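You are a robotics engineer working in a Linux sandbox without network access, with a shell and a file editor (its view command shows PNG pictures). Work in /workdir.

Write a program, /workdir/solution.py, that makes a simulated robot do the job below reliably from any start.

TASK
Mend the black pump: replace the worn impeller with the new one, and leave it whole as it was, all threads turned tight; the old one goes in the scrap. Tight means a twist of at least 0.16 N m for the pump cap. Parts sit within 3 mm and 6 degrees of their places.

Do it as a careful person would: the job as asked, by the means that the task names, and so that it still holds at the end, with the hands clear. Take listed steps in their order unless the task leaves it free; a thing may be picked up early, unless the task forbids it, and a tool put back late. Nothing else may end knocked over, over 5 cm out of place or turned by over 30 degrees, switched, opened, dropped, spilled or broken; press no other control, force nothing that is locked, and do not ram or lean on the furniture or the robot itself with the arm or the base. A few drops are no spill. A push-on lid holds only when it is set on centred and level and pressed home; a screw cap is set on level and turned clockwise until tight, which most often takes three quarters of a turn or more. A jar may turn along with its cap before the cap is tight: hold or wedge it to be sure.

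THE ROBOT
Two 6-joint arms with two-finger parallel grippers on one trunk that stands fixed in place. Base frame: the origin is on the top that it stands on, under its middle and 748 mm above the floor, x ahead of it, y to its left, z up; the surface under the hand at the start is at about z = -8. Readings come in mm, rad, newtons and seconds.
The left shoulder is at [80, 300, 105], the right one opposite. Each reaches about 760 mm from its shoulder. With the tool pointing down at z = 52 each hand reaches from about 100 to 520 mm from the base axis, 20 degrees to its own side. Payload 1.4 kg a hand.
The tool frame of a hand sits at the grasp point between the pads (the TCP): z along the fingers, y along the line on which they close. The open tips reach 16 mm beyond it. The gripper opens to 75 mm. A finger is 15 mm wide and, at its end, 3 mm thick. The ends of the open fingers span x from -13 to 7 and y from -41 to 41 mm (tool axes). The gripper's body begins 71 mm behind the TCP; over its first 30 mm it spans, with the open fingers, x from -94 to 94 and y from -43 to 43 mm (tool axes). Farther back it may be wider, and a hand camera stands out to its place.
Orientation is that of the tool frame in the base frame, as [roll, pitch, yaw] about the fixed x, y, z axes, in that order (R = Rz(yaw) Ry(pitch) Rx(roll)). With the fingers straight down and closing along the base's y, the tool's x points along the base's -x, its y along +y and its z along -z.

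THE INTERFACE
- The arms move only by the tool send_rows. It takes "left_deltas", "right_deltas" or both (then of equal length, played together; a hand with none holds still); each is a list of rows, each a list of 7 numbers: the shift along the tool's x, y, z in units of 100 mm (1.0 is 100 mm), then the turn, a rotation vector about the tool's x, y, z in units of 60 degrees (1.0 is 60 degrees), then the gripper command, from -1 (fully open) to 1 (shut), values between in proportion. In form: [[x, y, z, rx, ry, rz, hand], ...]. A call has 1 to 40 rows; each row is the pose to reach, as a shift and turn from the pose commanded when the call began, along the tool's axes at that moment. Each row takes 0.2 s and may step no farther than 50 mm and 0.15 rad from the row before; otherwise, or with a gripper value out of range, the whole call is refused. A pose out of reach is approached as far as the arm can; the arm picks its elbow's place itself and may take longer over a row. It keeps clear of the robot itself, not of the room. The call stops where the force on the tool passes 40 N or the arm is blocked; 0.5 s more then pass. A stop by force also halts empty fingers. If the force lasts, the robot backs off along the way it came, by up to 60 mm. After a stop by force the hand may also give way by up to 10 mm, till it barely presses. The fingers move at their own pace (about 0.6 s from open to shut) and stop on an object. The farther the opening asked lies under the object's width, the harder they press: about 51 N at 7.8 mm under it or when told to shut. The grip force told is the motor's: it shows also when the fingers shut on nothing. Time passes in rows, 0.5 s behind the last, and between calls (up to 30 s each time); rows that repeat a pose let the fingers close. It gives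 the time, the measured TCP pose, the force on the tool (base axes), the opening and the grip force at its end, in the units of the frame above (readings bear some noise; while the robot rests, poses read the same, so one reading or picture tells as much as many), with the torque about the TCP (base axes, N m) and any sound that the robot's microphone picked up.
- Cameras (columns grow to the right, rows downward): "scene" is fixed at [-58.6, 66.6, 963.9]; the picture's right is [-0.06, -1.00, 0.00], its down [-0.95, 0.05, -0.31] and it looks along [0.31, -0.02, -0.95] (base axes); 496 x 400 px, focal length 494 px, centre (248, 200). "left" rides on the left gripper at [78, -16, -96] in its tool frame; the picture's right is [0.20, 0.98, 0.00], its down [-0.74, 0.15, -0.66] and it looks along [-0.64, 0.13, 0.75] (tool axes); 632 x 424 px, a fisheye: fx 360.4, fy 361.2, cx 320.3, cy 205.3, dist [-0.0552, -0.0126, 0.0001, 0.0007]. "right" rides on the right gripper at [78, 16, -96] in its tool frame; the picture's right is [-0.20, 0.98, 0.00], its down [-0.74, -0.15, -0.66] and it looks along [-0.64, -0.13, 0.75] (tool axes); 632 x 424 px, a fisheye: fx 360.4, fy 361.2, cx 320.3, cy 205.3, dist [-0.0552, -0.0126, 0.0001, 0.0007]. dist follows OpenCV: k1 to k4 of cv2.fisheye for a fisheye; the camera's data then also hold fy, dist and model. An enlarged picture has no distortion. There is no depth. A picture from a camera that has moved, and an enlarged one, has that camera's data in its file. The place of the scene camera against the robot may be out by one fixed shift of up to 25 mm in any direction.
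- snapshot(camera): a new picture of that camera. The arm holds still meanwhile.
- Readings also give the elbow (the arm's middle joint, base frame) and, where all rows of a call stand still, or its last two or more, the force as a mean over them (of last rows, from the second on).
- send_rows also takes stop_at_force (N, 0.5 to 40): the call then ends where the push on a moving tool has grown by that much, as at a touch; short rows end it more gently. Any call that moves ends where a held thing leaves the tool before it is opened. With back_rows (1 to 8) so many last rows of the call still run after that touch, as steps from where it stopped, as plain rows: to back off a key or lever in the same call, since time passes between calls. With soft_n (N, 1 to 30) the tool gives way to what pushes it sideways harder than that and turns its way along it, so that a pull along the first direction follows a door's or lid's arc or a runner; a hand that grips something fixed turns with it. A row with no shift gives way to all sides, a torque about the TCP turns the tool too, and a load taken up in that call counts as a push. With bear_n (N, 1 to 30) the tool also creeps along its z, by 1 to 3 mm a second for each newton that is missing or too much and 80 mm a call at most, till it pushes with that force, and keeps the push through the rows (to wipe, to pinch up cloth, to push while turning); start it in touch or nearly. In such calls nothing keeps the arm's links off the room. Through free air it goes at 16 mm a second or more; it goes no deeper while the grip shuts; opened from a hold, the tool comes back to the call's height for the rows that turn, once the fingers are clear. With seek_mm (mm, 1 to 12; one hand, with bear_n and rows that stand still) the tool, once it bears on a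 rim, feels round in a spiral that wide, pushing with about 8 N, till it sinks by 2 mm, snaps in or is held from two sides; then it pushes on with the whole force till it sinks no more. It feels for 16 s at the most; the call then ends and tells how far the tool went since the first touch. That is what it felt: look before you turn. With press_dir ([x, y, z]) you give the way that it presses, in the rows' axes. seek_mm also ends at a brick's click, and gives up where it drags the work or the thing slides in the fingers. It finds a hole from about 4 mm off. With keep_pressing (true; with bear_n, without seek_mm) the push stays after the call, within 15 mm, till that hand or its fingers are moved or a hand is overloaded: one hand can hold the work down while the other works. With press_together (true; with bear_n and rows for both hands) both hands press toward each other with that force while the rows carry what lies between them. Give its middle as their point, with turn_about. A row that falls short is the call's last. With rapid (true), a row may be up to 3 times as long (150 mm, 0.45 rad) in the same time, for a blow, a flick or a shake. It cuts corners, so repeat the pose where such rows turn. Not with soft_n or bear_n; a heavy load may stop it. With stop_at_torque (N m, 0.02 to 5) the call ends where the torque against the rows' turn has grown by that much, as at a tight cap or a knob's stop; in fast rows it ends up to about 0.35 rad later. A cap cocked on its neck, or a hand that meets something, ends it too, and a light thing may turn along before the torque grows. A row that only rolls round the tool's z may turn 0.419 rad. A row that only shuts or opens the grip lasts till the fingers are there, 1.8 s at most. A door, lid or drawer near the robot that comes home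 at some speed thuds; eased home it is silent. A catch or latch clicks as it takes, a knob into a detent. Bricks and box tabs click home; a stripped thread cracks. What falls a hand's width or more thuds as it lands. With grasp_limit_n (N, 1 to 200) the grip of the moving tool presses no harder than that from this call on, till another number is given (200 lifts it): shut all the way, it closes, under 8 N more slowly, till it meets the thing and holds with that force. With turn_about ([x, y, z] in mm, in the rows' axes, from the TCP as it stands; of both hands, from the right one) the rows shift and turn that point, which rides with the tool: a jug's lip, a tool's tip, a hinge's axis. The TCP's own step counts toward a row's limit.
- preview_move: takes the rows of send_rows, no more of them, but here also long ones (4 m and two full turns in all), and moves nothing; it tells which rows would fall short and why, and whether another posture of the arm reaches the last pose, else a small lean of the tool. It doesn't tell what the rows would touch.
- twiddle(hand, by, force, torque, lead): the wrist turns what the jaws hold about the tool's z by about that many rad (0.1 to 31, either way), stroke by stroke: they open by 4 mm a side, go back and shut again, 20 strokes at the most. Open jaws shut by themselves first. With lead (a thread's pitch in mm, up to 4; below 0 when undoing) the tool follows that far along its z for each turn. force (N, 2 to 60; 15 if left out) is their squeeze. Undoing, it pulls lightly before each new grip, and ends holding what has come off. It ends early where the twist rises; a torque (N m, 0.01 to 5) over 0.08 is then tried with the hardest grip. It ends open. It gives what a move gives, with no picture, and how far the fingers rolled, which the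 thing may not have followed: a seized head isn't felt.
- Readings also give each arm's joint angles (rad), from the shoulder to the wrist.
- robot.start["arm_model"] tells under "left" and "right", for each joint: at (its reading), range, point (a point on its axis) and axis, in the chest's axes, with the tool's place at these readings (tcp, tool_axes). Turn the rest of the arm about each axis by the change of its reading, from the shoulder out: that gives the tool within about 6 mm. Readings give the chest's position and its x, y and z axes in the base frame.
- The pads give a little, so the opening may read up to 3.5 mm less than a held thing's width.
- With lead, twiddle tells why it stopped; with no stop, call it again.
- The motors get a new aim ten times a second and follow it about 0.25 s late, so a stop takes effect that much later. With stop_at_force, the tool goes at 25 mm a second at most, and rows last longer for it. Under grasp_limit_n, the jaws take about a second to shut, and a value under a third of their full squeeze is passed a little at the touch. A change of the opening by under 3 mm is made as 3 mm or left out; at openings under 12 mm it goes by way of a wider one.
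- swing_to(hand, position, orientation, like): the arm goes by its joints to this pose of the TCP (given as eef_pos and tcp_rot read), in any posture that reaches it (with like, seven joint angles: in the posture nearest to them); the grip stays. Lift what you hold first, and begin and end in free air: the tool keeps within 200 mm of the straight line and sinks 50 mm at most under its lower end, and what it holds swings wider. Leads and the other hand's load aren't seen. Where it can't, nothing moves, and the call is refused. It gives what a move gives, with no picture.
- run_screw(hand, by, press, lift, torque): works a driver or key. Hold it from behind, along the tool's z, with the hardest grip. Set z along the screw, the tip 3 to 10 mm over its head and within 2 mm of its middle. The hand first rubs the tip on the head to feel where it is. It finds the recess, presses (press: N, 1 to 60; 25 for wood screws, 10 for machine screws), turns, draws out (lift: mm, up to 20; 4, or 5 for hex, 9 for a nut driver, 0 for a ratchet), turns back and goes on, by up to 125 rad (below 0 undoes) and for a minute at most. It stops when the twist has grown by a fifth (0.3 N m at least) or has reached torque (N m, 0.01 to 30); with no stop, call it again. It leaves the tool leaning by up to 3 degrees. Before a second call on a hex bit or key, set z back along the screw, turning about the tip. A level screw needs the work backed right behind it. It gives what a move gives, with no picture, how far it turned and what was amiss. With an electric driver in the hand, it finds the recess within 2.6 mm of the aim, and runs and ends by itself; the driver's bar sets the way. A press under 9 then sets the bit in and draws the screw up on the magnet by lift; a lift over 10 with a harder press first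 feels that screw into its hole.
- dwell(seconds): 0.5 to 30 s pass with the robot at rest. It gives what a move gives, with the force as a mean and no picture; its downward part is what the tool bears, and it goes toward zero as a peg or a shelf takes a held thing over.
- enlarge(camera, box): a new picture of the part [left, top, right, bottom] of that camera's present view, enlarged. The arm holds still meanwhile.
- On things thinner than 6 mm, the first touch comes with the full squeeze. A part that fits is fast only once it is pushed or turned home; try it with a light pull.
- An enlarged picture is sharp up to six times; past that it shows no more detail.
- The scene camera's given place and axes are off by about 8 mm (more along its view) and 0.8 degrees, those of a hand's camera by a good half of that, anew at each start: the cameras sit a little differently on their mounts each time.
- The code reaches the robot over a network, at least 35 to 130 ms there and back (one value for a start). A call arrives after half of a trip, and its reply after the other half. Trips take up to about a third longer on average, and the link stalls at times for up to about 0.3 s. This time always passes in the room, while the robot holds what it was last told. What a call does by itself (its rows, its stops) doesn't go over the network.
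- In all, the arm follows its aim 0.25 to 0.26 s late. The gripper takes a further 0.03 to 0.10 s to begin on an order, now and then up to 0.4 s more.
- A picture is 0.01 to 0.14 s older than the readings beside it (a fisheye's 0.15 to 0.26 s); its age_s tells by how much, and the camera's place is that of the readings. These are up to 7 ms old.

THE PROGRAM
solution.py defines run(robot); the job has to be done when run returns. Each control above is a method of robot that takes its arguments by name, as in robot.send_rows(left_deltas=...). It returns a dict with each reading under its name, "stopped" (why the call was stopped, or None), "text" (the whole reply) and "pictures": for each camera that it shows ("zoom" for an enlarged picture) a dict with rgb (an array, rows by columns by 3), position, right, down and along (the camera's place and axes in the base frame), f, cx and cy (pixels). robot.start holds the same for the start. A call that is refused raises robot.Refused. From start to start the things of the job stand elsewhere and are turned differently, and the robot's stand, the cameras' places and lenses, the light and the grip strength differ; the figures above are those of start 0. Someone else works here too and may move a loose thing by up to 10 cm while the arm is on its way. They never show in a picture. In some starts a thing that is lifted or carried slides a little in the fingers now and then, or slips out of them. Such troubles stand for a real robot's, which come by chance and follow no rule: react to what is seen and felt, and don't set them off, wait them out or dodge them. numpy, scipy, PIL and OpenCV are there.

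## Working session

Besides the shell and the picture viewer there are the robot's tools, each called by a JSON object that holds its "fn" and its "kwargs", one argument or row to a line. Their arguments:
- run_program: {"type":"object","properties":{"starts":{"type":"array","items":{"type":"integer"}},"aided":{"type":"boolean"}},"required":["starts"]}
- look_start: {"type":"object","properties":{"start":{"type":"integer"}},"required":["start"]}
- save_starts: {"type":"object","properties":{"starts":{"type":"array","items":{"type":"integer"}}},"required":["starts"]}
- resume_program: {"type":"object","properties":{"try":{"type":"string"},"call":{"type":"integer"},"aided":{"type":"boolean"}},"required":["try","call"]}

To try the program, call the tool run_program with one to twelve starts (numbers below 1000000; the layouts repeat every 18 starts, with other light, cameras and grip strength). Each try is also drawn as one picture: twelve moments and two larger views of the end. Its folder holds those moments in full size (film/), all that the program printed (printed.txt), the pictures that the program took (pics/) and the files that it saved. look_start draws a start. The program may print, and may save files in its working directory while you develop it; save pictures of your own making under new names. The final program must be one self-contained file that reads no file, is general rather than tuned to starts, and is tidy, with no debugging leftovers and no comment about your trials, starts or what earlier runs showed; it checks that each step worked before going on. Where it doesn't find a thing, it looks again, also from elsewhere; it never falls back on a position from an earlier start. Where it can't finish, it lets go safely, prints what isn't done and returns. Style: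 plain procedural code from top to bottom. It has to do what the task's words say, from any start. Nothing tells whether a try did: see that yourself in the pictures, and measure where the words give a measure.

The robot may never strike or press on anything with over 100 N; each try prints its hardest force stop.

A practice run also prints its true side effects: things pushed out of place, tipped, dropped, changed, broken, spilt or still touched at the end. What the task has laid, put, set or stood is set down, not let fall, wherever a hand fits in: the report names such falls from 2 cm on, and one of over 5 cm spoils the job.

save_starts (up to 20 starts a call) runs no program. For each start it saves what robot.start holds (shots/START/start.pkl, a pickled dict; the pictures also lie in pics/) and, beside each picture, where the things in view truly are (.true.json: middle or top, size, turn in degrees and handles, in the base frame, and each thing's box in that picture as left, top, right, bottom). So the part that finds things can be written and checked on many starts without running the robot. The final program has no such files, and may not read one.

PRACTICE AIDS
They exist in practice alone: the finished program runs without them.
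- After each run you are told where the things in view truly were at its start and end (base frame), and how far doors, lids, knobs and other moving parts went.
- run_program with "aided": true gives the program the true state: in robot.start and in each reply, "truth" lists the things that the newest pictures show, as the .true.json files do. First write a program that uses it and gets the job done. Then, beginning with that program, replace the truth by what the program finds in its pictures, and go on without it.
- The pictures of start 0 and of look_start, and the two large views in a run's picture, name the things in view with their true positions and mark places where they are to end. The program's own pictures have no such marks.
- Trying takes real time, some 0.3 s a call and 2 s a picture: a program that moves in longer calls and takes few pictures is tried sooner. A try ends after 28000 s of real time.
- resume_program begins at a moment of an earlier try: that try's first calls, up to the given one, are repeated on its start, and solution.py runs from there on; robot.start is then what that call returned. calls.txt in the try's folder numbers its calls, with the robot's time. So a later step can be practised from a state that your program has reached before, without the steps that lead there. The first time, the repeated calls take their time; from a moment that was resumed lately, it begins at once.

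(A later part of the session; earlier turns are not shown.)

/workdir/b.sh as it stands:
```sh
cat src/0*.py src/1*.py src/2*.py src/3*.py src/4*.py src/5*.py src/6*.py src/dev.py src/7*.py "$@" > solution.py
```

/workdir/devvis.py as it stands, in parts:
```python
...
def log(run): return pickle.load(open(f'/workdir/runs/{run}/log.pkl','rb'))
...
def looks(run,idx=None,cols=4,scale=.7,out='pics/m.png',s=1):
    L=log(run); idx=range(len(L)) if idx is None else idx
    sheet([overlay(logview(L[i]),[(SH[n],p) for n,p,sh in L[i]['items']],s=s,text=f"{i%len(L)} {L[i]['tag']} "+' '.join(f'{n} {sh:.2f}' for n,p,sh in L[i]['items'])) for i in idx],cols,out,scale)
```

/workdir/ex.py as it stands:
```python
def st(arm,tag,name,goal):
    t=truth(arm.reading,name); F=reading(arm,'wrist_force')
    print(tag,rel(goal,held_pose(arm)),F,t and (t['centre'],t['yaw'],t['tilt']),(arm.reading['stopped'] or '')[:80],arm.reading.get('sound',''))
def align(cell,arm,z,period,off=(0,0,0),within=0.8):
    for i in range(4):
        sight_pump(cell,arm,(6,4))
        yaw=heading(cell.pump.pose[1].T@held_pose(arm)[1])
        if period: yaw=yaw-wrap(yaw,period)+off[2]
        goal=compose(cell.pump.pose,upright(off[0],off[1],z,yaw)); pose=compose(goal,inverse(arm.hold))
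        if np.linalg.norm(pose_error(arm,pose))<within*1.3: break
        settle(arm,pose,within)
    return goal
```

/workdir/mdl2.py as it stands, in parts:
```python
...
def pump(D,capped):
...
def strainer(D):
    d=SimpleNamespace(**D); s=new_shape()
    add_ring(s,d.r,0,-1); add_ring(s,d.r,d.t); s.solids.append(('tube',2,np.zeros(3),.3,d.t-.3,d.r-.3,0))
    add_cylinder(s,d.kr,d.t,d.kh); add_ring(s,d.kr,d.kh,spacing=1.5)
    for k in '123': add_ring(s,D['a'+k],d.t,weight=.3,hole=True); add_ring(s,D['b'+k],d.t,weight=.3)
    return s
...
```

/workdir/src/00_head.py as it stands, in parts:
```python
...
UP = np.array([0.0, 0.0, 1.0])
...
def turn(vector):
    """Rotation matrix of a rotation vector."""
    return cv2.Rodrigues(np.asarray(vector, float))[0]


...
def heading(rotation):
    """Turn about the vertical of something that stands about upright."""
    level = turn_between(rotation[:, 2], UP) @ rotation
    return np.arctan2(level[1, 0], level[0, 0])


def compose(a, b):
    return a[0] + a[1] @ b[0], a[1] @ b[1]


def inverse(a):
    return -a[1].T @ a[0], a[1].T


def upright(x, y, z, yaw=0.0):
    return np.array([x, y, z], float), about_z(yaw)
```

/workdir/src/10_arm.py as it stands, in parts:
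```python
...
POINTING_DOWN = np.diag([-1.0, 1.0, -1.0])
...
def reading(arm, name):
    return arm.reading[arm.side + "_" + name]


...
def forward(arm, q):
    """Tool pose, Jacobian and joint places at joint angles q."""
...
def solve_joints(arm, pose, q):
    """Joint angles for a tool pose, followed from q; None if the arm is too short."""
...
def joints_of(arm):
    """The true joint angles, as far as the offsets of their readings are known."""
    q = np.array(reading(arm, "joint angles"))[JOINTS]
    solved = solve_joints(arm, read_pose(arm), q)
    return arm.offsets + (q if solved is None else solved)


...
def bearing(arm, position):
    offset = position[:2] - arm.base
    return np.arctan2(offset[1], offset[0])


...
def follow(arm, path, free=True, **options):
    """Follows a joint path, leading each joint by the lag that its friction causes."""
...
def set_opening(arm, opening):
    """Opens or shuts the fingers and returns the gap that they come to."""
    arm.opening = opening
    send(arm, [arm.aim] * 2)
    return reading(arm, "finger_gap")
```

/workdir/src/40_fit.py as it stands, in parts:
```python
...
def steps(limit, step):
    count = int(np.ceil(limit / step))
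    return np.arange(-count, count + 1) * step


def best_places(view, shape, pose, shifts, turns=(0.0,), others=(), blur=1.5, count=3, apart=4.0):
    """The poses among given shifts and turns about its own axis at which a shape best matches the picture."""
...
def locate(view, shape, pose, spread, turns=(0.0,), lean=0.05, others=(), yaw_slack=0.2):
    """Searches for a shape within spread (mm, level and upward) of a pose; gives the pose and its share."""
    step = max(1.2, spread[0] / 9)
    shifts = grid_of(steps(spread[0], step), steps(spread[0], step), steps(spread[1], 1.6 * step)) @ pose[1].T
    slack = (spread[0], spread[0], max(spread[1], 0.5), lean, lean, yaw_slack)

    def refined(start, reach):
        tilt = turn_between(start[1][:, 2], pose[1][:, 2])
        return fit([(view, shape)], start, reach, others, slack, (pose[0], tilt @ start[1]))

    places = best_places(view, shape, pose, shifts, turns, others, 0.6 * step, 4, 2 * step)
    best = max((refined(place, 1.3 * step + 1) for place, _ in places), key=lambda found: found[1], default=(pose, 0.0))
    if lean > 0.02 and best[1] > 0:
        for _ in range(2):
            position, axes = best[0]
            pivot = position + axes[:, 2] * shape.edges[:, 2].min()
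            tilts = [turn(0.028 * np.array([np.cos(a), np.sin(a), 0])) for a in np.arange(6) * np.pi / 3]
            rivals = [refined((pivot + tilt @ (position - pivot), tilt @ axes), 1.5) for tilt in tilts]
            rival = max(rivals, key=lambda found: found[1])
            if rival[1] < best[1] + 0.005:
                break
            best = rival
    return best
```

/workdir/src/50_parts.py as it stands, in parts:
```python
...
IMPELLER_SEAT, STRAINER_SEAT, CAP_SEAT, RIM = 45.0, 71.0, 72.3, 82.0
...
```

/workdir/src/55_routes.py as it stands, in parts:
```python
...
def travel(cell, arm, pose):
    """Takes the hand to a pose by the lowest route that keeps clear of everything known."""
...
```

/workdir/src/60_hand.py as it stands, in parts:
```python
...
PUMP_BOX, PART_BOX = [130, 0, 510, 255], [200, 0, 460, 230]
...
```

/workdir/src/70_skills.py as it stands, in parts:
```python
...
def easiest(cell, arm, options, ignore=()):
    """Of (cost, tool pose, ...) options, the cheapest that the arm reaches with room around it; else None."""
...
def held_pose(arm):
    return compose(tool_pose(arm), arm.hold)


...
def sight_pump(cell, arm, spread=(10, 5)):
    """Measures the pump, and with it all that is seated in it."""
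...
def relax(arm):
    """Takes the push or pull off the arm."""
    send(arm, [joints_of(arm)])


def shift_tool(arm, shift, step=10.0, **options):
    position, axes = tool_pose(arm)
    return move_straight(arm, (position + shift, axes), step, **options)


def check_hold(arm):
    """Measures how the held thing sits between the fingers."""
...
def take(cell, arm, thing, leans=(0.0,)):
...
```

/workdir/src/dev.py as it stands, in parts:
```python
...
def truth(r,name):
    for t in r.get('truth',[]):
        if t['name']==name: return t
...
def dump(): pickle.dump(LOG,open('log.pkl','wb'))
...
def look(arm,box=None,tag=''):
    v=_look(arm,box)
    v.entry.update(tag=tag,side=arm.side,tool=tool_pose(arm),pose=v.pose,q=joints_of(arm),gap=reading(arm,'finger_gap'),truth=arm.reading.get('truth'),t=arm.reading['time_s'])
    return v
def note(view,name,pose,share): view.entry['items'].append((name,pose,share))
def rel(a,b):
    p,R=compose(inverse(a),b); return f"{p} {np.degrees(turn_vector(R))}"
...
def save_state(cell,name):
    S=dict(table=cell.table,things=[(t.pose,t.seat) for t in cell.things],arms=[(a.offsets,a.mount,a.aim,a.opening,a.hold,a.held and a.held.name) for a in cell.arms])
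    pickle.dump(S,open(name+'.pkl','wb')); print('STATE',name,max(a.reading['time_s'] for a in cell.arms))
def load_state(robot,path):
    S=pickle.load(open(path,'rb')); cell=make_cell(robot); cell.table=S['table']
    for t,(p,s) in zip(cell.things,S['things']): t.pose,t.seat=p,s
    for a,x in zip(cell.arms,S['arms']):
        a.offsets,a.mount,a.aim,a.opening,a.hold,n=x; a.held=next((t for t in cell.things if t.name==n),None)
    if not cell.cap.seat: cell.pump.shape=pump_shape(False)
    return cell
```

{"fn": "resume_program", "kwargs": {
  "try": "019_start8",
  "call": 176,
  "aided": false
}}

```text
start 8: the program ran to its end; ended at 294 s after 41 calls; force stops 0; side effects: pump impeller is still touched; picture: runs/025_start8/film.png
truly, at the start (base frame, mm): new impeller middle [242.0, -56.0, 8.0], turned 75.0 degrees; pump cap middle [281.0, 121.0, 89.0], turned -130.0 degrees; scrap tray top [441.0, 334.0, 0.0], turned -156.0 degrees; scrap middle [441.0, 334.0, 8.0], turned -156.0 degrees; leaflet middle [529.0, -59.0, 128.0], turned -120.0 degrees
truly, at the end (base frame, mm): new impeller middle [285.0, 121.0, 126.0], turned 112.0 degrees; coin strainer middle [284.0, 313.0, 6.0], turned -87.0 degrees; pump cap middle [301.0, 449.0, 17.0], turned 28.0 degrees; worn impeller middle [435.0, 333.0, 12.0], turned -88.0 degrees; scrap tray top [441.0, 334.0, 0.0], turned -156.0 degrees; scrap middle [441.0, 334.0, 8.0], turned -156.0 degrees; leaflet middle [529.0, -59.0, 128.0], turned -120.0 degrees
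0 [-29.092  -0.054] 0.14955562677557516 0.2199384490668481 0.01839905713823098
1 [-8.47   0.138] 0.36705626536064145 0.37823078180780306 0.036366323934743316
2 [-61.604  -0.027] 0.5284783317215973 0.8237293385962101 0.0352564796471595
3 [-10.579  -0.144] 0.5543844648921172 0.5627162683383848 0.03445420297923252
4 [1.353 0.024] 0.11325393719028193 0.11374832417493314 0.025008940061957086
5 [-4.17  -0.003] 0.039262654262106914 0.05502052963753224 0.02711823945788161
time_s: 294.0
left_eef_pos: [286.6, 131.2, 145.0]
left_tcp_rot: [3.124, -0.044, 2.779]
left_wrist_force: [-1.8, 1.3, -2.7]
left_mean force: [-2.86, 0.69, -2.88]
left_wrist_torque: [-0.02, -0.05, -0.07]
left_finger_gap: 14.3
left_grip_force: 58.6
left_joint angles: [0.607, 0.248, 0.0, 1.473, 1.466, 1.578, 0.244]
left_elbow: [130.1, 252.1, 361.0]
right_eef_pos: [180.2, -457.3, 164.8]
right_tcp_rot: [-3.136, -0.009, 2.241]
right_wrist_force: [3.3, -2.2, 2.4]
right_mean force: [2.51, -2.37, 1.79]
right_wrist_torque: [-0.03, -0.03, -0.01]
right_finger_gap: 75.1
right_grip_force: 0.0
right_joint angles: [-0.911, -0.096, 0.0, 1.761, 1.485, 1.576, -0.012]
right_elbow: [56.9, -295.8, 367.8]
left joints allow a turn about the tool's z of: [2.443, -1.745]
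chest position: [0.2, 0.0, 105.0]
chest axes: [[1.0, 0.0, 0.0], [0.0, 1.0, 0.0], [0.0, 0.0, 1.0]]
```

```bash
cd /workdir && python3 - <<'E'
import re
s=open('src/40_fit.py').read()
old=s[s.index("    places = best_places(view, shape, pose, shifts, turns, others, 0.6"):]
new='''    places = best_places(view, shape, pose, shifts, turns, others, 0.6 * step, 4, 2 * step)
    best = max([refined(pose, 1.5)] + [refined(place, 1.3 * step + 1) for place, _ in places], key=lambda found: found[1])
    for _ in range(2 if lean > 0.02 and best[1] > 0 else 0):
        position, axes = best[0]
        pivot = position + axes[:, 2] * shape.edges[:, 2].min()
        tilts = [turn(0.028 * np.array([np.cos(a), np.sin(a), 0])) for a in np.arange(6) * np.pi / 3]
        starts = [(pivot + tilt @ (position - pivot), tilt @ axes) for tilt in tilts]
        starts += [(position + lift * axes[:, 2], axes) for lift in (-2, 2)]
        rival = max((refined(start, 1.5) for start in starts), key=lambda found: found[1])
        if rival[1] < best[1] + 0.005:
            break
        best = rival
    return best


'''
open('src/40_fit.py','w').write(s.replace(old,new))
s=open('src/dev.py').read()
s+='''_send=send
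def send(arm,aims,**o):
    ok=_send(arm,aims,**o)
    if arm.reading['stopped']: print('STOP',round(arm.reading['time_s']),arm.reading['stopped'][:100])
    if arm.reading.get('sound'): print('SOUND',round(arm.reading['time_s']),arm.reading['sound'])
    return ok
'''
open('src/dev.py','w').write(s)
E
cat > ey.py <<'E'
def follow_poses(arm,poses,**o):
    q=joints_of(arm); path=[]
    for p in poses:
        q=solve_joints(arm,p,q); path.append(q)
    return follow(arm,path,free=False,**o)
def inpump(cell,arm): return compose(inverse(cell.pump.pose),held_pose(arm))
def both(cell,arm,tag):
    sight_pump(cell,arm,(6,4)); a=inpump(cell,arm)
    view=look(arm,PART_BOX); th=arm.held
    pose,share=locate(view,th.shape,held_pose(arm),(4,4),steps(min(.1,th.period),.05),lean=.1,others=[(cell.pump.shape,cell.pump.pose)]); note(view,th.name,pose,share)
    print(tag,'by hold',rel(cell.pump.pose,held_pose(arm)),'seen',rel(cell.pump.pose,pose),round(share,2))
def tz(arm,n):
    t=truth(arm.reading,n); return t and (t['centre'],t['yaw'],t['tilt'])
E
cat > e20.py <<'E'
def run(robot):
    cell=load_state(robot,'/workdir/runs/019_start8/a.pkl'); arm=cell.arms[0]
    g=align(cell,arm,90,np.pi/3); check_hold(arm)
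    g=align(cell,arm,62,np.pi/3); seat=compose(g,upright(0,0,-17)); both(cell,arm,'above')
    inv=inverse(arm.hold)
    follow_poses(arm,[compose(compose(seat,upright(0,0,z)),inv) for z in np.arange(15,6.9,-2)])
    for n in range(9):
        print(n,rel(seat,held_pose(arm)),tz(arm,'new impeller'))
        t0=arm.reading['time_s']
        send(arm,[arm.aim]*8,bear_n=20); print('  bear',rel(seat,held_pose(arm)),tz(arm,'new impeller'),reading(arm,'wrist_force'),arm.reading['time_s']-t0)
        if compose(inverse(seat),held_pose(arm))[0][2]<3: break
        r=0.8+0.35*n; ph=np.arange(1,17)*2*np.pi/8
        follow_poses(arm,[compose(compose(seat,upright(r*np.cos(a),r*np.sin(a),7,0.04*r*np.sin(a*1.5+n))),inv) for a in ph])
    print([l for l in arm.reading['text'].split('\n') if not l.startswith(('left_','right_','time','chest','left j'))])
    send(arm,[arm.aim]*3); print('still',rel(seat,held_pose(arm)),reading(arm,'wrist_force'))
    both(cell,arm,'home')
    set_opening(arm,25); arm.held=None; shift_tool(arm,55*UP); cell.new.seat=upright(0,0,IMPELLER_SEAT); cell.new.pose=compose(cell.pump.pose,cell.new.seat)
    print(tz(arm,'new impeller'))
    take(cell,arm,cell.strainer)
    options=[(0,compose(compose(cell.pump.pose,upright(0,0,RIM+12,k)),inverse(arm.hold))) for k in steps(np.pi,.25)]
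    travel(cell,arm,easiest(cell,arm,options)[1]); save_state(cell,'b')
    dump()
E
sh b.sh ex.py ey.py e20.py
```

```text
(no output)
```

{"fn": "resume_program", "kwargs": {
  "try": "019_start8",
  "call": 176,
  "aided": true
}}

```text
start 8: the program crashed; ended at 295 s after 55 calls; force stops 1, the hardest at 46 N; side effects: none; picture: runs/026_start8/film.png
truly, at the start (base frame, mm): new impeller middle [242.0, -56.0, 8.0], turned 75.0 degrees; pump cap middle [281.0, 121.0, 89.0], turned -130.0 degrees; scrap tray top [441.0, 334.0, 0.0], turned -156.0 degrees; scrap middle [441.0, 334.0, 8.0], turned -156.0 degrees; leaflet middle [529.0, -59.0, 128.0], turned -120.0 degrees
truly, at the end (base frame, mm): new impeller middle [281.0, 120.0, 53.0], turned 110.0 degrees; coin strainer middle [284.0, 313.0, 6.0], turned -87.0 degrees; pump cap middle [301.0, 449.0, 17.0], turned 28.0 degrees; worn impeller middle [435.0, 333.0, 12.0], turned -88.0 degrees; scrap tray top [441.0, 334.0, 0.0], turned -156.0 degrees; scrap middle [441.0, 334.0, 8.0], turned -156.0 degrees; leaflet middle [529.0, -59.0, 128.0], turned -120.0 degrees
 hold [ 0.1 -0.4  0.3] [-0.5  0.   0.1] 0.54
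above by hold [ 0.   0.8 62.3] [   0.5    0.5 -119.9] seen [-0.1  0.4 63.6] [  -0.3    2.4 -121.4] 0.38
0 [-1.9 -0.9  8.1] [-0.4  0.1 -0.3] ([282.0, 120.0, 62.0], 109.0, 5)
  bear [-2.1 -0.8 -0.8] [-1.   1.1 -0.3] ([282.0, 120.0, 53.0], 109.0, 4) [2.5, -1.8, 18.9] 2.2000000000000455
[]
still [-2.1 -0.8 -0.8] [-1.   1.1 -0.3] [3.1, -0.3, 18.8]
home by hold [-0.1  1.7 45.2] [   0.8    1.6 -120. ] seen [-0.1  1.7 45.2] [   0.8    1.6 -120. ] 0.0
([281.0, 120.0, 53.0], 110.0, 2)
STOP 295 stopped in row 11 (left hand): the force on the tool passed its limit at 46 N (the readings are from
Traceback (most recent call last):
  File "solution.py", line 1122, in run
    take(cell,arm,cell.strainer)
    ~~~~^^^^^^^^^^^^^^^^^^^^^^^^
  File "solution.py", line 1026, in take
    raise Lost(f"the {thing.name} is not where it was")
<run_path>.Lost: the strainer is not where it was
```

```bash
cd /workdir && cat > t.py <<'E'
from devvis import *
for run in ('019_start8','024_start8'):
  L=log(run)
  for i,e in enumerate(L):
    if not e['items']: continue
    n,p,sh=e['items'][-1]
    s=f"{i} t={e['t']:.0f} {n} {sh:.2f} tiltest {np.degrees(p[1][:2,2])} tool {np.degrees(-e['tool'][1][:2,2])} "
    for t in e['truth'] or []:
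        if t['name'] in('new impeller','worn impeller','coin strainer','pump cap') and t.get('tilt'): s+=f" | {t['name']} {t['tilt']}"
    if run=='019_start8' or i<8 or i>35: print(s)
print(L[3]['truth'])
E
python3 t.py
```

```text
2 t=17 capped 0.63 tiltest [ 2.65 -1.99] tool [0.61 0.28] 
3 t=20 capped 0.61 tiltest [ 0.52 -0.57] tool [-0.44  0.05] 
4 t=26 capped 0.67 tiltest [0.05 0.2 ] tool [ 0.19 -0.47] 
5 t=31 cap 0.68 tiltest [0.04 0.38] tool [-0.04 -0.39] 
6 t=53 cap 0.66 tiltest [0.62 0.07] tool [-0.03  0.47] 
7 t=78 cap 0.67 tiltest [-0.12  0.78] tool [0.28 0.5 ] 
8 t=101 cap 0.69 tiltest [ 1.47 -0.12] tool [0.2  0.21] 
9 t=128 cap 0.68 tiltest [0.52 0.02] tool [ 1.53 -0.11] 
10 t=144 cap 0.71 tiltest [-0.34  0.98] tool [-0.88  1.35]  | pump cap 2
11 t=164 pump 0.61 tiltest [-0.38  0.24] tool [-2.81  2.35] 
12 t=169 pump 0.59 tiltest [-0.14  0.21] tool [0.23 0.21] 
13 t=178 strainer 0.74 tiltest [0.04 0.27] tool [-1.09  0.91] 
14 t=197 pump 0.60 tiltest [0.01 0.13] tool [-0.05  0.31] 
15 t=200 pump 0.59 tiltest [-0.43  0.52] tool [ 0.36 -0.1 ] 
16 t=211 worn impeller 0.72 tiltest [-0.71  0.84] tool [-1.56  1.25]  | worn impeller 1
17 t=230 new impeller 0.57 tiltest [-0.23  0.77] tool [0.19 0.15] 
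18 t=233 new impeller 0.54 tiltest [-0.03  0.77] tool [-0.87  1.26] 
19 t=241 new impeller 0.56 tiltest [-0.26  1.41] tool [-0.55  1.45]  | new impeller 1
0 t=244 pump 0.57 tiltest [-0.36  0.21] tool [-1.06  0.56]  | new impeller 1
1 t=248 pump 0.58 tiltest [-0.46  0.25] tool [-0.4   0.05] 
2 t=250 pump 0.57 tiltest [-0.38  0.23] tool [-0.51  0.09] 
3 t=250 new impeller 0.55 tiltest [-0.97  0.21] tool [-0.51  0.09] 
4 t=250 pump 0.58 tiltest [-0.38  0.23] tool [-0.51  0.09] 
5 t=259 pump 0.55 tiltest [-0.21  0.27] tool [ 0.28 -0.24]  | new impeller 5
6 t=268 pump 0.56 tiltest [-0.15  0.28] tool [ 0.4  -0.27]  | new impeller 7
7 t=273 pump 0.56 tiltest [-0.48  0.25] tool [0.09 0.18]  | new impeller 7
36 t=532 pump 0.55 tiltest [-0.13  0.39] tool [0.07 0.45]  | new impeller 5
37 t=534 pump 0.55 tiltest [-0.18  0.24] tool [0.23 0.54]  | new impeller 5
38 t=556 new impeller 0.47 tiltest [-0.88 -0.17] tool [-1.11  1.04]  | new impeller 3
[{'name': 'new impeller', 'centre': [281.0, 121.0, 99.0], 'size': [48.0, 48.0, 24.0], 'yaw': 111.0, 'tilt': 0, 'foot_top_z': [87.0, 111.0]}, {'name': 'coin strainer', 'centre': [284.0, 313.0, 6.0], 'size': [61.0, 61.0, 20.0], 'yaw': -87.0, 'tilt': 0, 'foot_top_z': [-4.0, 16.0]}, {'name': 'pump cap', 'centre': [301.0, 449.0, 17.0], 'size': [74.0, 74.0, 43.0], 'yaw': 28.0, 'tilt': 0, 'foot_top_z': [-4.0, 39.0]}, {'name': 'worn impeller', 'centre': [435.0, 333.0, 12.0], 'size': [48.0, 48.0, 24.0], 'yaw': -88.0, 'tilt': 0, 'foot_top_z': [0.0, 24.0]}, {'name': 'scrap tray', 'top': [441.0, 334.0, 0.0], 'size': [124.0, 94.0], 'yaw': -156.0}, {'name': 'scrap', 'centre': [441.0, 334.0, 8.0], 'size': [130.0, 100.0, 25.0], 'yaw': -156.0, 'tilt': 0, 'foot_top_z': [-4.0, 21.0]}, {'name': 'leaflet', 'centre': [529.0, -59.0, 128.0], 'size': [420.0, 193.0, 265.0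], 'yaw': -120.0, 'tilt': 0, 'foot_top_z': [-4.0, 261.0]}]
```

```bash
cd /workdir
cat >> ey.py <<'E'
def press(arm,force,most=45,d=-1,log=None):
    pose,q=forward(arm,arm.aim)[0],arm.aim
    for depth in np.arange(3,most,3):
        q=solve_joints(arm,(pose[0]+d*depth*UP,pose[1]),q)
        if not send(arm,[q]): break
        if log: log()
        if -d*reading(arm,'wrist_force')[2]>force: break
E
cat > e21.py <<'E'
def run(robot):
    cell=load_state(robot,'/workdir/runs/019_start8/a.pkl'); arm=cell.arms[0]; N='new impeller'
    g=align(cell,arm,88,np.pi/3); check_hold(arm)
    for z in (76,66,60):
        shift_tool(arm,(z-inpump(cell,arm)[0][2])*UP,1.5); print(z,rel(cell.pump.pose,held_pose(arm)),tz(arm,N))
        g=align(cell,arm,z,np.pi/3,within=1.2 if z>60 else .8); print(' ',rel(cell.pump.pose,held_pose(arm)),tz(arm,N))
    seat=compose(g,upright(0,0,-15)); inv=inverse(arm.hold)
    h=lambda:compose(inverse(seat),held_pose(arm))[0][2]
    shift_tool(arm,(7-h())*UP,1.5,free=False)
    for n in range(9):
        print(n,rel(seat,held_pose(arm)),tz(arm,N))
        if h()<10.3: break
        r=0.8+0.35*n; ph=np.arange(1,17)*2*np.pi/8
        follow_poses(arm,[compose(compose(seat,upright(r*np.cos(a),r*np.sin(a),7,0.04*r*np.sin(a*1.5+n))),inv) for a in ph])
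    lg=lambda:print('%.1f/%.0f'%(h(),reading(arm,'wrist_force')[2]),end=' ')
    press(arm,26,log=lg); print(tz(arm,N)); relax(arm); lg(); print(tz(arm,N),reading(arm,'wrist_force')); save_state(cell,'c')
    press(arm,26,d=1,log=lg); print(tz(arm,N))
    dump()
E
sh b.sh ex.py ey.py e21.py
```

```text
(no output)
```

{"fn": "resume_program", "kwargs": {
  "try": "019_start8",
  "call": 176,
  "aided": true
}}

```text
start 8: the program ran to its end; ended at 317 s after 80 calls; force stops 0; side effects: pump impeller is still touched; picture: runs/027_start8/film.png
truly, at the start (base frame, mm): new impeller middle [242.0, -56.0, 8.0], turned 75.0 degrees; pump cap middle [281.0, 121.0, 89.0], turned -130.0 degrees; scrap tray top [441.0, 334.0, 0.0], turned -156.0 degrees; scrap middle [441.0, 334.0, 8.0], turned -156.0 degrees; leaflet middle [529.0, -59.0, 128.0], turned -120.0 degrees
truly, at the end (base frame, mm): new impeller middle [280.0, 122.0, 83.0], turned 111.0 degrees; coin strainer middle [284.0, 313.0, 6.0], turned -87.0 degrees; pump cap middle [301.0, 449.0, 17.0], turned 28.0 degrees; worn impeller middle [435.0, 333.0, 12.0], turned -88.0 degrees; scrap tray top [441.0, 334.0, 0.0], turned -156.0 degrees; scrap middle [441.0, 334.0, 8.0], turned -156.0 degrees; leaflet middle [529.0, -59.0, 128.0], turned -120.0 degrees
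 hold [-0.3 -0.4  0.5] [-0.8  0.1  0.1] 0.54
76 [-0.6  0.7 76.7] [  -0.3    1.5 -120.2] ([282.0, 121.0, 86.0], 111.0, 1)
  [ 0.6 -0.8 75.8] [  -0.    -0.2 -119.9] ([281.0, 123.0, 85.0], 111.0, 1)
66 [ 0.7 -1.3 65.2] [  -0.    -0.3 -119.8] ([280.0, 123.0, 75.0], 111.0, 1)
  [-0.2 -0.6 64.6] [   0.    -0.3 -119.7] ([281.0, 122.0, 73.0], 111.0, 1)
60 [-0.6 -1.5 60.5] [   0.    -0.3 -119.8] ([280.0, 122.0, 69.0], 111.0, 1)
  [-0.4 -0.1 60. ] [  -0.1    0.2 -119.9] ([281.0, 121.0, 68.0], 111.0, 0)
0 [-0.2 -0.4  8.4] [-0.2 -0.2  0.1] ([282.0, 121.0, 62.0], 111.0, 0)
7.8/6 6.7/8 5.2/11 3.9/11 2.2/13 -0.1/13 -0.6/16 -0.7/18 -0.8/18 -0.9/20 -1.2/21 -1.2/23 -1.5/25 -2.7/26 ([281.0, 121.0, 53.0], 111.0, 0)
-0.9/3 ([281.0, 121.0, 53.0], 111.0, 0) [2.0, -1.3, 3.1]
STATE c 305.4
-0.7/1 -0.5/-2 -0.3/-3 -0.2/-6 -0.0/-9 0.1/-11 0.3/-14 1.5/-15 4.7/-15 13.4/-4 21.4/-3 25.2/-2 27.6/-3 29.6/-2 ([280.0, 122.0, 83.0], 111.0, 1)
```

```bash
cd /workdir && grep -n " 305.4 s" runs/027_start8/calls.txt; cat > e22.py <<'E'
def hover_pump(cell,arm,z,yaws):
    options=[(0,compose(compose(cell.pump.pose,upright(0,0,z,k)),inverse(arm.hold))) for k in yaws]
    travel(cell,arm,easiest(cell,arm,options,[cell.pump])[1])
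def run(robot):
    cell=load_state(robot,'/workdir/runs/027_start8/c.pkl'); arm=cell.arms[0]; N='coin strainer'
    set_opening(arm,25); arm.held=None; shift_tool(arm,55*UP,4); cell.new.seat=upright(0,0,IMPELLER_SEAT); cell.new.pose=compose(cell.pump.pose,cell.new.seat)
    print(tz(arm,'new impeller'))
    take(cell,arm,cell.strainer)
    hover_pump(cell,arm,RIM+14,steps(np.pi,.25)); save_state(cell,'b')
    g=align(cell,arm,90,0,within=1.5); check_hold(arm)
    for off in ((0,0,0),(1.5,0,0),(0,2.5,0),(-3,0,0),(0,0,0)):
        g=align(cell,arm,85,0,off); print(off,rel(cell.pump.pose,held_pose(arm)),tz(arm,N))
        seat=compose(g,upright(0,0,STRAINER_SEAT-85)); inv=inverse(arm.hold)
        h=lambda:compose(inverse(seat),held_pose(arm))[0][2]
        shift_tool(arm,(6-h())*UP,1.5,free=False)
        for n in range(9):
            print(' ',n,rel(seat,held_pose(arm)),tz(arm,N))
            if h()<8.5: break
            r=0.8+0.35*n; ph=np.arange(1,17)*2*np.pi/8
            follow_poses(arm,[compose(compose(seat,upright(r*np.cos(a),r*np.sin(a),6)),inv) for a in ph])
        lg=lambda:print('%.1f/%.0f'%(h(),reading(arm,'wrist_force')[2]),end=' ')
        press(arm,10,log=lg); print(tz(arm,N)); relax(arm)
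        shift_tool(arm,20*UP,2); check_hold(arm)
    dump()
E
sh b.sh ex.py ey.py e22.py
```

```text
242:242 305.4 s send_rows
```

{"fn": "resume_program", "kwargs": {
  "try": "027_start8",
  "call": 242,
  "aided": true
}}

```text
start 8: the program ran to its end; ended at 532 s after 165 calls; force stops 0; side effects: pump strainer is still touched; picture: runs/028_start8/film.png
truly, at the start (base frame, mm): new impeller middle [242.0, -56.0, 8.0], turned 75.0 degrees; pump cap middle [281.0, 121.0, 89.0], turned -130.0 degrees; scrap tray top [441.0, 334.0, 0.0], turned -156.0 degrees; scrap middle [441.0, 334.0, 8.0], turned -156.0 degrees; leaflet middle [529.0, -59.0, 128.0], turned -120.0 degrees
truly, at the end (base frame, mm): new impeller middle [281.0, 121.0, 53.0], turned 111.0 degrees; coin strainer middle [283.0, 119.0, 96.0], turned -130.0 degrees; pump cap middle [301.0, 449.0, 17.0], turned 28.0 degrees; worn impeller middle [435.0, 333.0, 12.0], turned -88.0 degrees; scrap tray top [441.0, 334.0, 0.0], turned -156.0 degrees; scrap middle [441.0, 334.0, 8.0], turned -156.0 degrees; leaflet middle [529.0, -59.0, 128.0], turned -120.0 degrees
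 -131.0, 1)
  0 [-0.3  0.5 10.2] [ 0.2 -0.1 -0.1] ([279.0, 121.0, 88.0], -131.0, 1)
  1 [ 0.1  0.5 10.6] [0.7 0.1 0.2] ([279.0, 121.0, 88.0], -130.0, 1)
  2 [ 0.8  0.4 10.6] [ 0.6 -0.2  0.2] ([279.0, 121.0, 88.0], -130.0, 1)
  3 [-0.   0.5 10.6] [0.6 0.2 0.2] ([279.0, 121.0, 88.0], -130.0, 1)
  4 [ 0.7  0.5 10.4] [ 0.4 -0.3  0.2] ([279.0, 121.0, 88.0], -130.0, 1)
  5 [-0.7  1.5  6.5] [0.4 0.7 0.1] ([280.0, 121.0, 84.0], -130.0, 1)
5.5/-1 5.4/0 3.4/2 -0.0/1 -0.5/6 -0.4/8 -0.5/12 ([281.0, 120.0, 77.0], -130.0, 1)
 hold [-0.1 -0.3 -0.1] [-0.4  0.   0. ] 0.78
(0, 2.5, 0) [ 0.2  2.7 85.6] [ 0.5 -0.  -0.3] ([283.0, 119.0, 91.0], -130.0, 1)
  0 [ 0.2  1.1 11.1] [ 0.5  0.  -0.1] ([283.0, 119.0, 87.0], -131.0, 1)
  1 [ 0.6  1.2 11.1] [ 0.9 -0.1 -0. ] ([283.0, 119.0, 87.0], -130.0, 2)
  2 [ 0.1  1.3 11.2] [ 0.6  0.2 -0.2] ([283.0, 119.0, 87.0], -131.0, 1)
  3 [ 0.9  1.1 11.1] [ 0.6 -0.2  0.1] ([283.0, 119.0, 87.0], -130.0, 1)
  4 [-0.1  1.  11.1] [ 0.6  0.3 -0.1] ([283.0, 119.0, 87.0], -131.0, 1)
  5 [ 0.5  1.1 11. ] [ 0.9 -0.  -0. ] ([283.0, 119.0, 87.0], -130.0, 2)
  6 [ 0.6  1.2 11.3] [0.6 0.2 0. ] ([283.0, 119.0, 87.0], -130.0, 1)
  7 [ 0.5  1.3 11.2] [0.6 0.2 0.2] ([283.0, 119.0, 87.0], -130.0, 2)
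  8 [ 1.6  1.7 11.4] [ 0.9 -0.1 -0.1] ([283.0, 118.0, 88.0], -131.0, 2)
11.2/4 11.2/4 11.0/8 10.9/11 ([283.0, 119.0, 87.0], -130.0, 2)
 hold [-0.2  0.2 -0.4] [ 0.6 -0.  -0. ] 0.78
(-3, 0, 0) [-2.3  0.3 85.1] [ 0.3 -0.4 -0.3] ([282.0, 123.0, 92.0], -130.0, 1)
  0 [ 0.8  0.9 10.1] [ 0.2 -0.4 -0.3] ([282.0, 123.0, 88.0], -130.0, 1)
  1 [ 1.6  1.5 10.3] [ 1.1 -0.1 -0.2] ([282.0, 123.0, 88.0], -130.0, 2)
  2 [ 1.5  1.6 10.3] [ 0.9 -0.1 -0.2] ([282.0, 123.0, 88.0], -130.0, 1)
  3 [ 1.2  1.4 10.1] [ 0.4  0.1 -0.3] ([283.0, 123.0, 88.0], -130.0, 1)
  4 [ 2.   1.6 10.3] [ 0.9 -0.4 -0.3] ([283.0, 123.0, 88.0], -130.0, 1)
  5 [ 1.1  1.5 10.2] [ 0.8  0.2 -0.4] ([283.0, 123.0, 88.0], -130.0, 1)
  6 [ 1.7  1.4 10.3] [ 0.9 -0.1 -0.5] ([283.0, 123.0, 88.0], -130.0, 1)
  7 [1.3 1.5 9.9] [ 0.7  0.6 -0.2] ([283.0, 123.0, 88.0], -130.0, 1)
  8 [ 2.3  1.2 10.2] [ 0.7 -0.1 -0.4] ([282.0, 123.0, 88.0], -130.0, 1)
10.1/4 10.0/5 9.9/9 9.8/10 9.5/14 ([282.0, 123.0, 88.0], -130.0, 1)
 hold [-0.   0.   0.2] [-0.6  0.3  0. ] 0.77
(0, 0, 0) [-0.1 -0.3 85.3] [-0.4  0.  -0.4] ([280.0, 121.0, 93.0], -130.0, 1)
  0 [ 0.2 -0.1  6.6] [-0.6  0.1  0.1] ([281.0, 121.0, 85.0], -130.0, 1)
3.7/2 0.5/2 -1.5/3 -1.6/7 -1.7/10 -1.9/12 ([281.0, 120.0, 77.0], -130.0, 0)
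 hold [ 0.  -0.3  0.2] [-0.7  0.   0. ] 0.78
```

```bash
cd /workdir
grep -n "STATE" runs/028_start8/printed.txt; head -12 runs/028_start8/printed.txt | cut -c1-200
cat >> ey.py <<'E'
def hover_pump(cell,arm,z,yaws):
    options=[(0,compose(compose(cell.pump.pose,upright(0,0,z,k)),inverse(arm.hold))) for k in yaws]
    travel(cell,arm,easiest(cell,arm,options,[cell.pump])[1])
E
cat > e23.py <<'E'
def run(robot):
    cell=load_state(robot,'/workdir/runs/027_start8/c.pkl'); arm=cell.arms[0]; N='coin strainer'
    set_opening(arm,25); arm.held=None; shift_tool(arm,55*UP,4); cell.new.seat=upright(0,0,IMPELLER_SEAT); cell.new.pose=compose(cell.pump.pose,cell.new.seat)
    take(cell,arm,cell.strainer)
    hover_pump(cell,arm,RIM+14,steps(np.pi,.25))
    g=align(cell,arm,90,0,within=1.5); check_hold(arm)
    h=lambda:inpump(cell,arm)[0][2]
    for n in range(8):
        g=align(cell,arm,84.5,0); shift_tool(arm,(75-h())*UP,1.5,free=False); print(n,rel(cell.pump.pose,held_pose(arm)),tz(arm,N))
        if h()<79: break
        shift_tool(arm,4*UP,2)
    press(arm,9); relax(arm); print(h(),tz(arm,N))
    set_opening(arm,26); arm.held=None; shift_tool(arm,45*UP,4); print(tz(arm,N))
    cell.strainer.seat=upright(0,0,STRAINER_SEAT); cell.strainer.pose=compose(cell.pump.pose,cell.strainer.seat)
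    take(cell,arm,cell.cap)
    b=bearing(arm,cell.pump.pose[0])
    yaw=b+1.6-heading(cell.pump.pose[1])-heading(arm.hold[1].T@POINTING_DOWN)
    hover_pump(cell,arm,RIM+14,[yaw]); print(joints_of(arm)); save_state(cell,'d')
    g=align(cell,arm,90,0,within=1.5); check_hold(arm)
    dump()
E
sh b.sh ex.py ey.py e23.py
```

```text
4:STATE b 332.6
([281.0, 121.0, 53.0], 111.0, 0)
 take strainer 0.7832086670793879
 hold [-0.4 -1.6  1.8] [-0.5 -0.1  0. ] 0.75
STATE b 332.6
 hold [0.1 0.  0.6] [-0.3  0.2 -0. ] 0.78
(0, 0, 0) [-0.1  0.1 85.2] [ 0.4  0.2 -1. ] ([281.0, 122.0, 90.0], -131.0, 1)
  0 [-0.1  1.4  6.5] [ 0.8  0.2 -0.1] ([281.0, 121.0, 83.0], -131.0, 1)
3.4/2 1.0/4 1.0/7 0.9/11 ([281.0, 121.0, 78.0], -131.0, 1)
 hold [ 0.  -0.1 -0.3] [-0.3  0.  -0. ] 0.78
(1.5, 0, 0) [ 1.2  0.1 85.4] [ 0.2 -0.2 -0.5] ([279.0, 120.0, 92.0], -131.0, 1)
  0 [-0.3  0.5 10.2] [ 0.2 -0.1 -0.1] ([279.0, 121.0, 88.0], -131.0, 1)
  1 [ 0.1  0.5 10.6] [0.7 0.1 0.2] ([279.0, 121.0, 88.0], -130.0, 1)
```

{"fn": "resume_program", "kwargs": {
  "try": "027_start8",
  "call": 242,
  "aided": true
}}

```text
start 8: the program ran to its end; ended at 387 s after 76 calls; force stops 0; side effects: pump cap is still touched; picture: runs/029_start8/film.png
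truly, at the start (base frame, mm): new impeller middle [242.0, -56.0, 8.0], turned 75.0 degrees; pump cap middle [281.0, 121.0, 89.0], turned -130.0 degrees; scrap tray top [441.0, 334.0, 0.0], turned -156.0 degrees; scrap middle [441.0, 334.0, 8.0], turned -156.0 degrees; leaflet middle [529.0, -59.0, 128.0], turned -120.0 degrees
truly, at the end (base frame, mm): new impeller middle [281.0, 121.0, 53.0], turned 111.0 degrees; coin strainer middle [281.0, 121.0, 77.0], turned -130.0 degrees; pump cap middle [282.0, 119.0, 107.0], turned 54.0 degrees; worn impeller middle [435.0, 333.0, 12.0], turned -88.0 degrees; scrap tray top [441.0, 334.0, 0.0], turned -156.0 degrees; scrap middle [441.0, 334.0, 8.0], turned -156.0 degrees; leaflet middle [529.0, -59.0, 128.0], turned -120.0 degrees
 take strainer 1.3905834206567618
 hold [-0.3 -1.5  1.8] [-0.3  0.1  0. ] 0.76
 hold [0.1 0.5 0.1] [-0.6  0.2 -0. ] 0.77
0 [ 0.4  0.2 72.8] [-0.1  0.2 -0.2] ([280.0, 121.0, 80.0], -130.0, 1)
70.35415483468142 ([280.0, 121.0, 77.0], -130.0, 1)
([281.0, 121.0, 77.0], -130.0, 0)
 take cap 0.5716240038439325
 hold [-1.4  0.2  0.4] [ 0.2 -0.9  0.9] 0.69
[0.5 0.1 1.7 1.4 1.6 1.4]
STATE d 379.3
 hold [-0.4 -0.3 -1.1] [-0.8  0.7 -0.6] 0.7
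```

```bash
cd /workdir && grep -n " 379.3 s" runs/029_start8/calls.txt; cat > e24.py <<'E'
def run(robot):
    cell=load_state(robot,'/workdir/runs/029_start8/d.pkl'); arm=cell.arms[0]; N='pump cap'
    g=align(cell,arm,92,0,within=1.5); check_hold(arm)
    h=lambda:inpump(cell,arm)[0][2]
    lg=lambda:print('%.1f/%.0f'%(h(),reading(arm,'wrist_force')[2]),end=' ')
    for off in ((0,0,0),(1.5,0,0),(0,2.5,0),(-3.5,0,0),(0,0,0)):
        g=align(cell,arm,85,0,off); shift_tool(arm,(75-h())*UP,1.5,free=False); print(off,rel(cell.pump.pose,held_pose(arm)),tz(arm,N))
        press(arm,12,log=lg); print(tz(arm,N)); relax(arm); shift_tool(arm,14*UP,2); print(' up',h(),tz(arm,N))
    dump()
E
sh b.sh ex.py ey.py e24.py
```

```text
308:308 379.3 s send_rows
```

{"fn": "resume_program", "kwargs": {
  "try": "029_start8",
  "call": 308,
  "aided": true
}}

```text
start 8: the program ran to its end; ended at 476 s after 105 calls; force stops 0; side effects: pump cap is still touched; picture: runs/030_start8/film.png
truly, at the start (base frame, mm): new impeller middle [242.0, -56.0, 8.0], turned 75.0 degrees; pump cap middle [281.0, 121.0, 89.0], turned -130.0 degrees; scrap tray top [441.0, 334.0, 0.0], turned -156.0 degrees; scrap middle [441.0, 334.0, 8.0], turned -156.0 degrees; leaflet middle [529.0, -59.0, 128.0], turned -120.0 degrees
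truly, at the end (base frame, mm): new impeller middle [281.0, 121.0, 53.0], turned 111.0 degrees; coin strainer middle [281.0, 121.0, 77.0], turned -130.0 degrees; pump cap middle [282.0, 120.0, 109.0], turned 54.0 degrees; worn impeller middle [435.0, 333.0, 12.0], turned -88.0 degrees; scrap tray top [441.0, 334.0, 0.0], turned -156.0 degrees; scrap middle [441.0, 334.0, 8.0], turned -156.0 degrees; leaflet middle [529.0, -59.0, 128.0], turned -120.0 degrees
 hold [ 1.  -0.2  0.2] [-0.4 -1.4 -0.7] 0.73
(0, 0, 0) [-0.9  0.2 78.9] [  -0.8   -0.  -176.3] ([281.0, 121.0, 95.0], 54.0, 0)
78.8/11 78.7/12 ([281.0, 121.0, 95.0], 54.0, 0)
 up 91.84398261507033 ([281.0, 121.0, 108.0], 54.0, 0)
(1.5, 0, 0) [ 2.  -0.7 82.2] [  -0.    -0.3 -175.9] ([278.0, 119.0, 100.0], 54.0, 1)
82.0/11 81.8/13 ([278.0, 120.0, 100.0], 54.0, 1)
 up 95.12818258888656 ([279.0, 119.0, 113.0], 54.0, 1)
(0, 2.5, 0) [-1.2  0.9 75.6] [  -0.6    0.1 -176.4] ([281.0, 121.0, 95.0], 54.0, 0)
75.6/6 75.4/6 75.3/9 75.4/11 75.3/13 ([281.0, 121.0, 95.0], 54.0, 0)
 up 86.26255745215995 ([281.0, 121.0, 106.0], 54.0, 0)
(-3.5, 0, 0) [-1.4  0.5 79.9] [   1.2    0.5 -176.2] ([281.0, 121.0, 95.0], 54.0, 0)
79.8/5 79.7/7 79.6/10 79.5/11 79.1/14 ([281.0, 121.0, 95.0], 54.0, 0)
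 up 94.30092968943218 ([282.0, 120.0, 110.0], 54.0, 0)
(0, 0, 0) [-1.3 -0.2 79. ] [  -0.6   -0.8 -176. ] ([281.0, 121.0, 95.0], 54.0, 0)
78.9/11 78.7/11 78.7/14 ([281.0, 121.0, 95.0], 54.0, 0)
 up 92.45906141353295 ([282.0, 121.0, 109.0], 54.0, 0)
```

```bash
cd /workdir && cat > t.py <<'E'
from devvis import *
L=log('030_start8')
for i,e in enumerate(L):
    n,p,sh=e['items'][-1]
    print(i,n,round(sh,2),p[0],p[0]+82*p[1][:,2],np.degrees(p[1][:2,2]),round(np.degrees(heading(p[1])),1))
looks('030_start8',[0,4,5,9,10,12],cols=3,scale=.8)
E
python3 t.py
```

```text
0 pump 0.61 [287.51 127.43  -6.65] [289.64 125.45  75.3 ] [ 1.49 -1.39] -128.9
1 pump 0.63 [290.  125.7   4. ] [290.07 125.37  86.  ] [ 0.05 -0.23] -128.9
2 pump 0.61 [289.86 126.47   8.16] [290.18 126.18  90.16] [ 0.22 -0.21] -128.8
3 pump 0.61 [290.43 125.51   3.59] [290.88 125.24  85.59] [ 0.32 -0.19] -128.7
4 cap 0.73 [291.7  126.5   95.06] [290.51 125.01 177.03] [-0.83 -1.04] 55.1
5 pump 0.64 [289.82 126.14   3.61] [290.49 125.56  85.61] [ 0.47 -0.4 ] -128.7
6 pump 0.62 [289.63 126.93   1.96] [290.28 126.2   83.95] [ 0.46 -0.51] -128.7
7 pump 0.61 [290.47 127.23   3.12] [290.86 126.46  85.12] [ 0.27 -0.54] -128.7
8 pump 0.62 [289.91 125.89   2.71] [290.51 125.62  84.71] [ 0.42 -0.19] -128.6
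9 pump 0.61 [287.56 126.33   4.19] [288.51 125.66  86.18] [ 0.66 -0.47] -128.9
10 pump 0.61 [288.71 126.36   3.64] [289.62 125.98  85.63] [ 0.64 -0.27] -128.8
11 pump 0.61 [288.59 126.23   3.99] [289.22 125.74  85.98] [ 0.44 -0.34] -128.8
12 pump 0.61 [288.49 126.43   2.06] [289.8  125.68  84.04] [ 0.92 -0.52] -128.6
13 pump 0.65 [290.79 126.94   4.9 ] [290.68 126.7   86.9 ] [-0.08 -0.16] -129.0
14 pump 0.64 [290.88 126.44   5.88] [290.65 126.22  87.88] [-0.16 -0.15] -128.6
15 pump 0.62 [288.5  126.59   3.69] [289.3  125.92  85.69] [ 0.56 -0.47] -128.8
16 pump 0.61 [288.75 125.83   2.4 ] [290.12 125.27  84.38] [ 0.95 -0.39] -128.4
17 pump 0.59 [292.18 124.53   3.6 ] [292.55 124.12  85.6 ] [ 0.26 -0.29] -128.5
18 pump 0.62 [288.78 126.25   2.18] [290.18 125.41  84.17] [ 0.98 -0.59] -128.6
19 pump 0.61 [288.75 126.4    3.51] [289.7  125.72  85.5 ] [ 0.66 -0.48] -128.7
20 pump 0.58 [289.73 126.14   1.97] [290.54 125.05  83.96] [ 0.56 -0.77] -129.0
21 pump 0.61 [289.36 125.73   2.91] [289.86 124.74  84.9 ] [ 0.34 -0.69] -128.9
```

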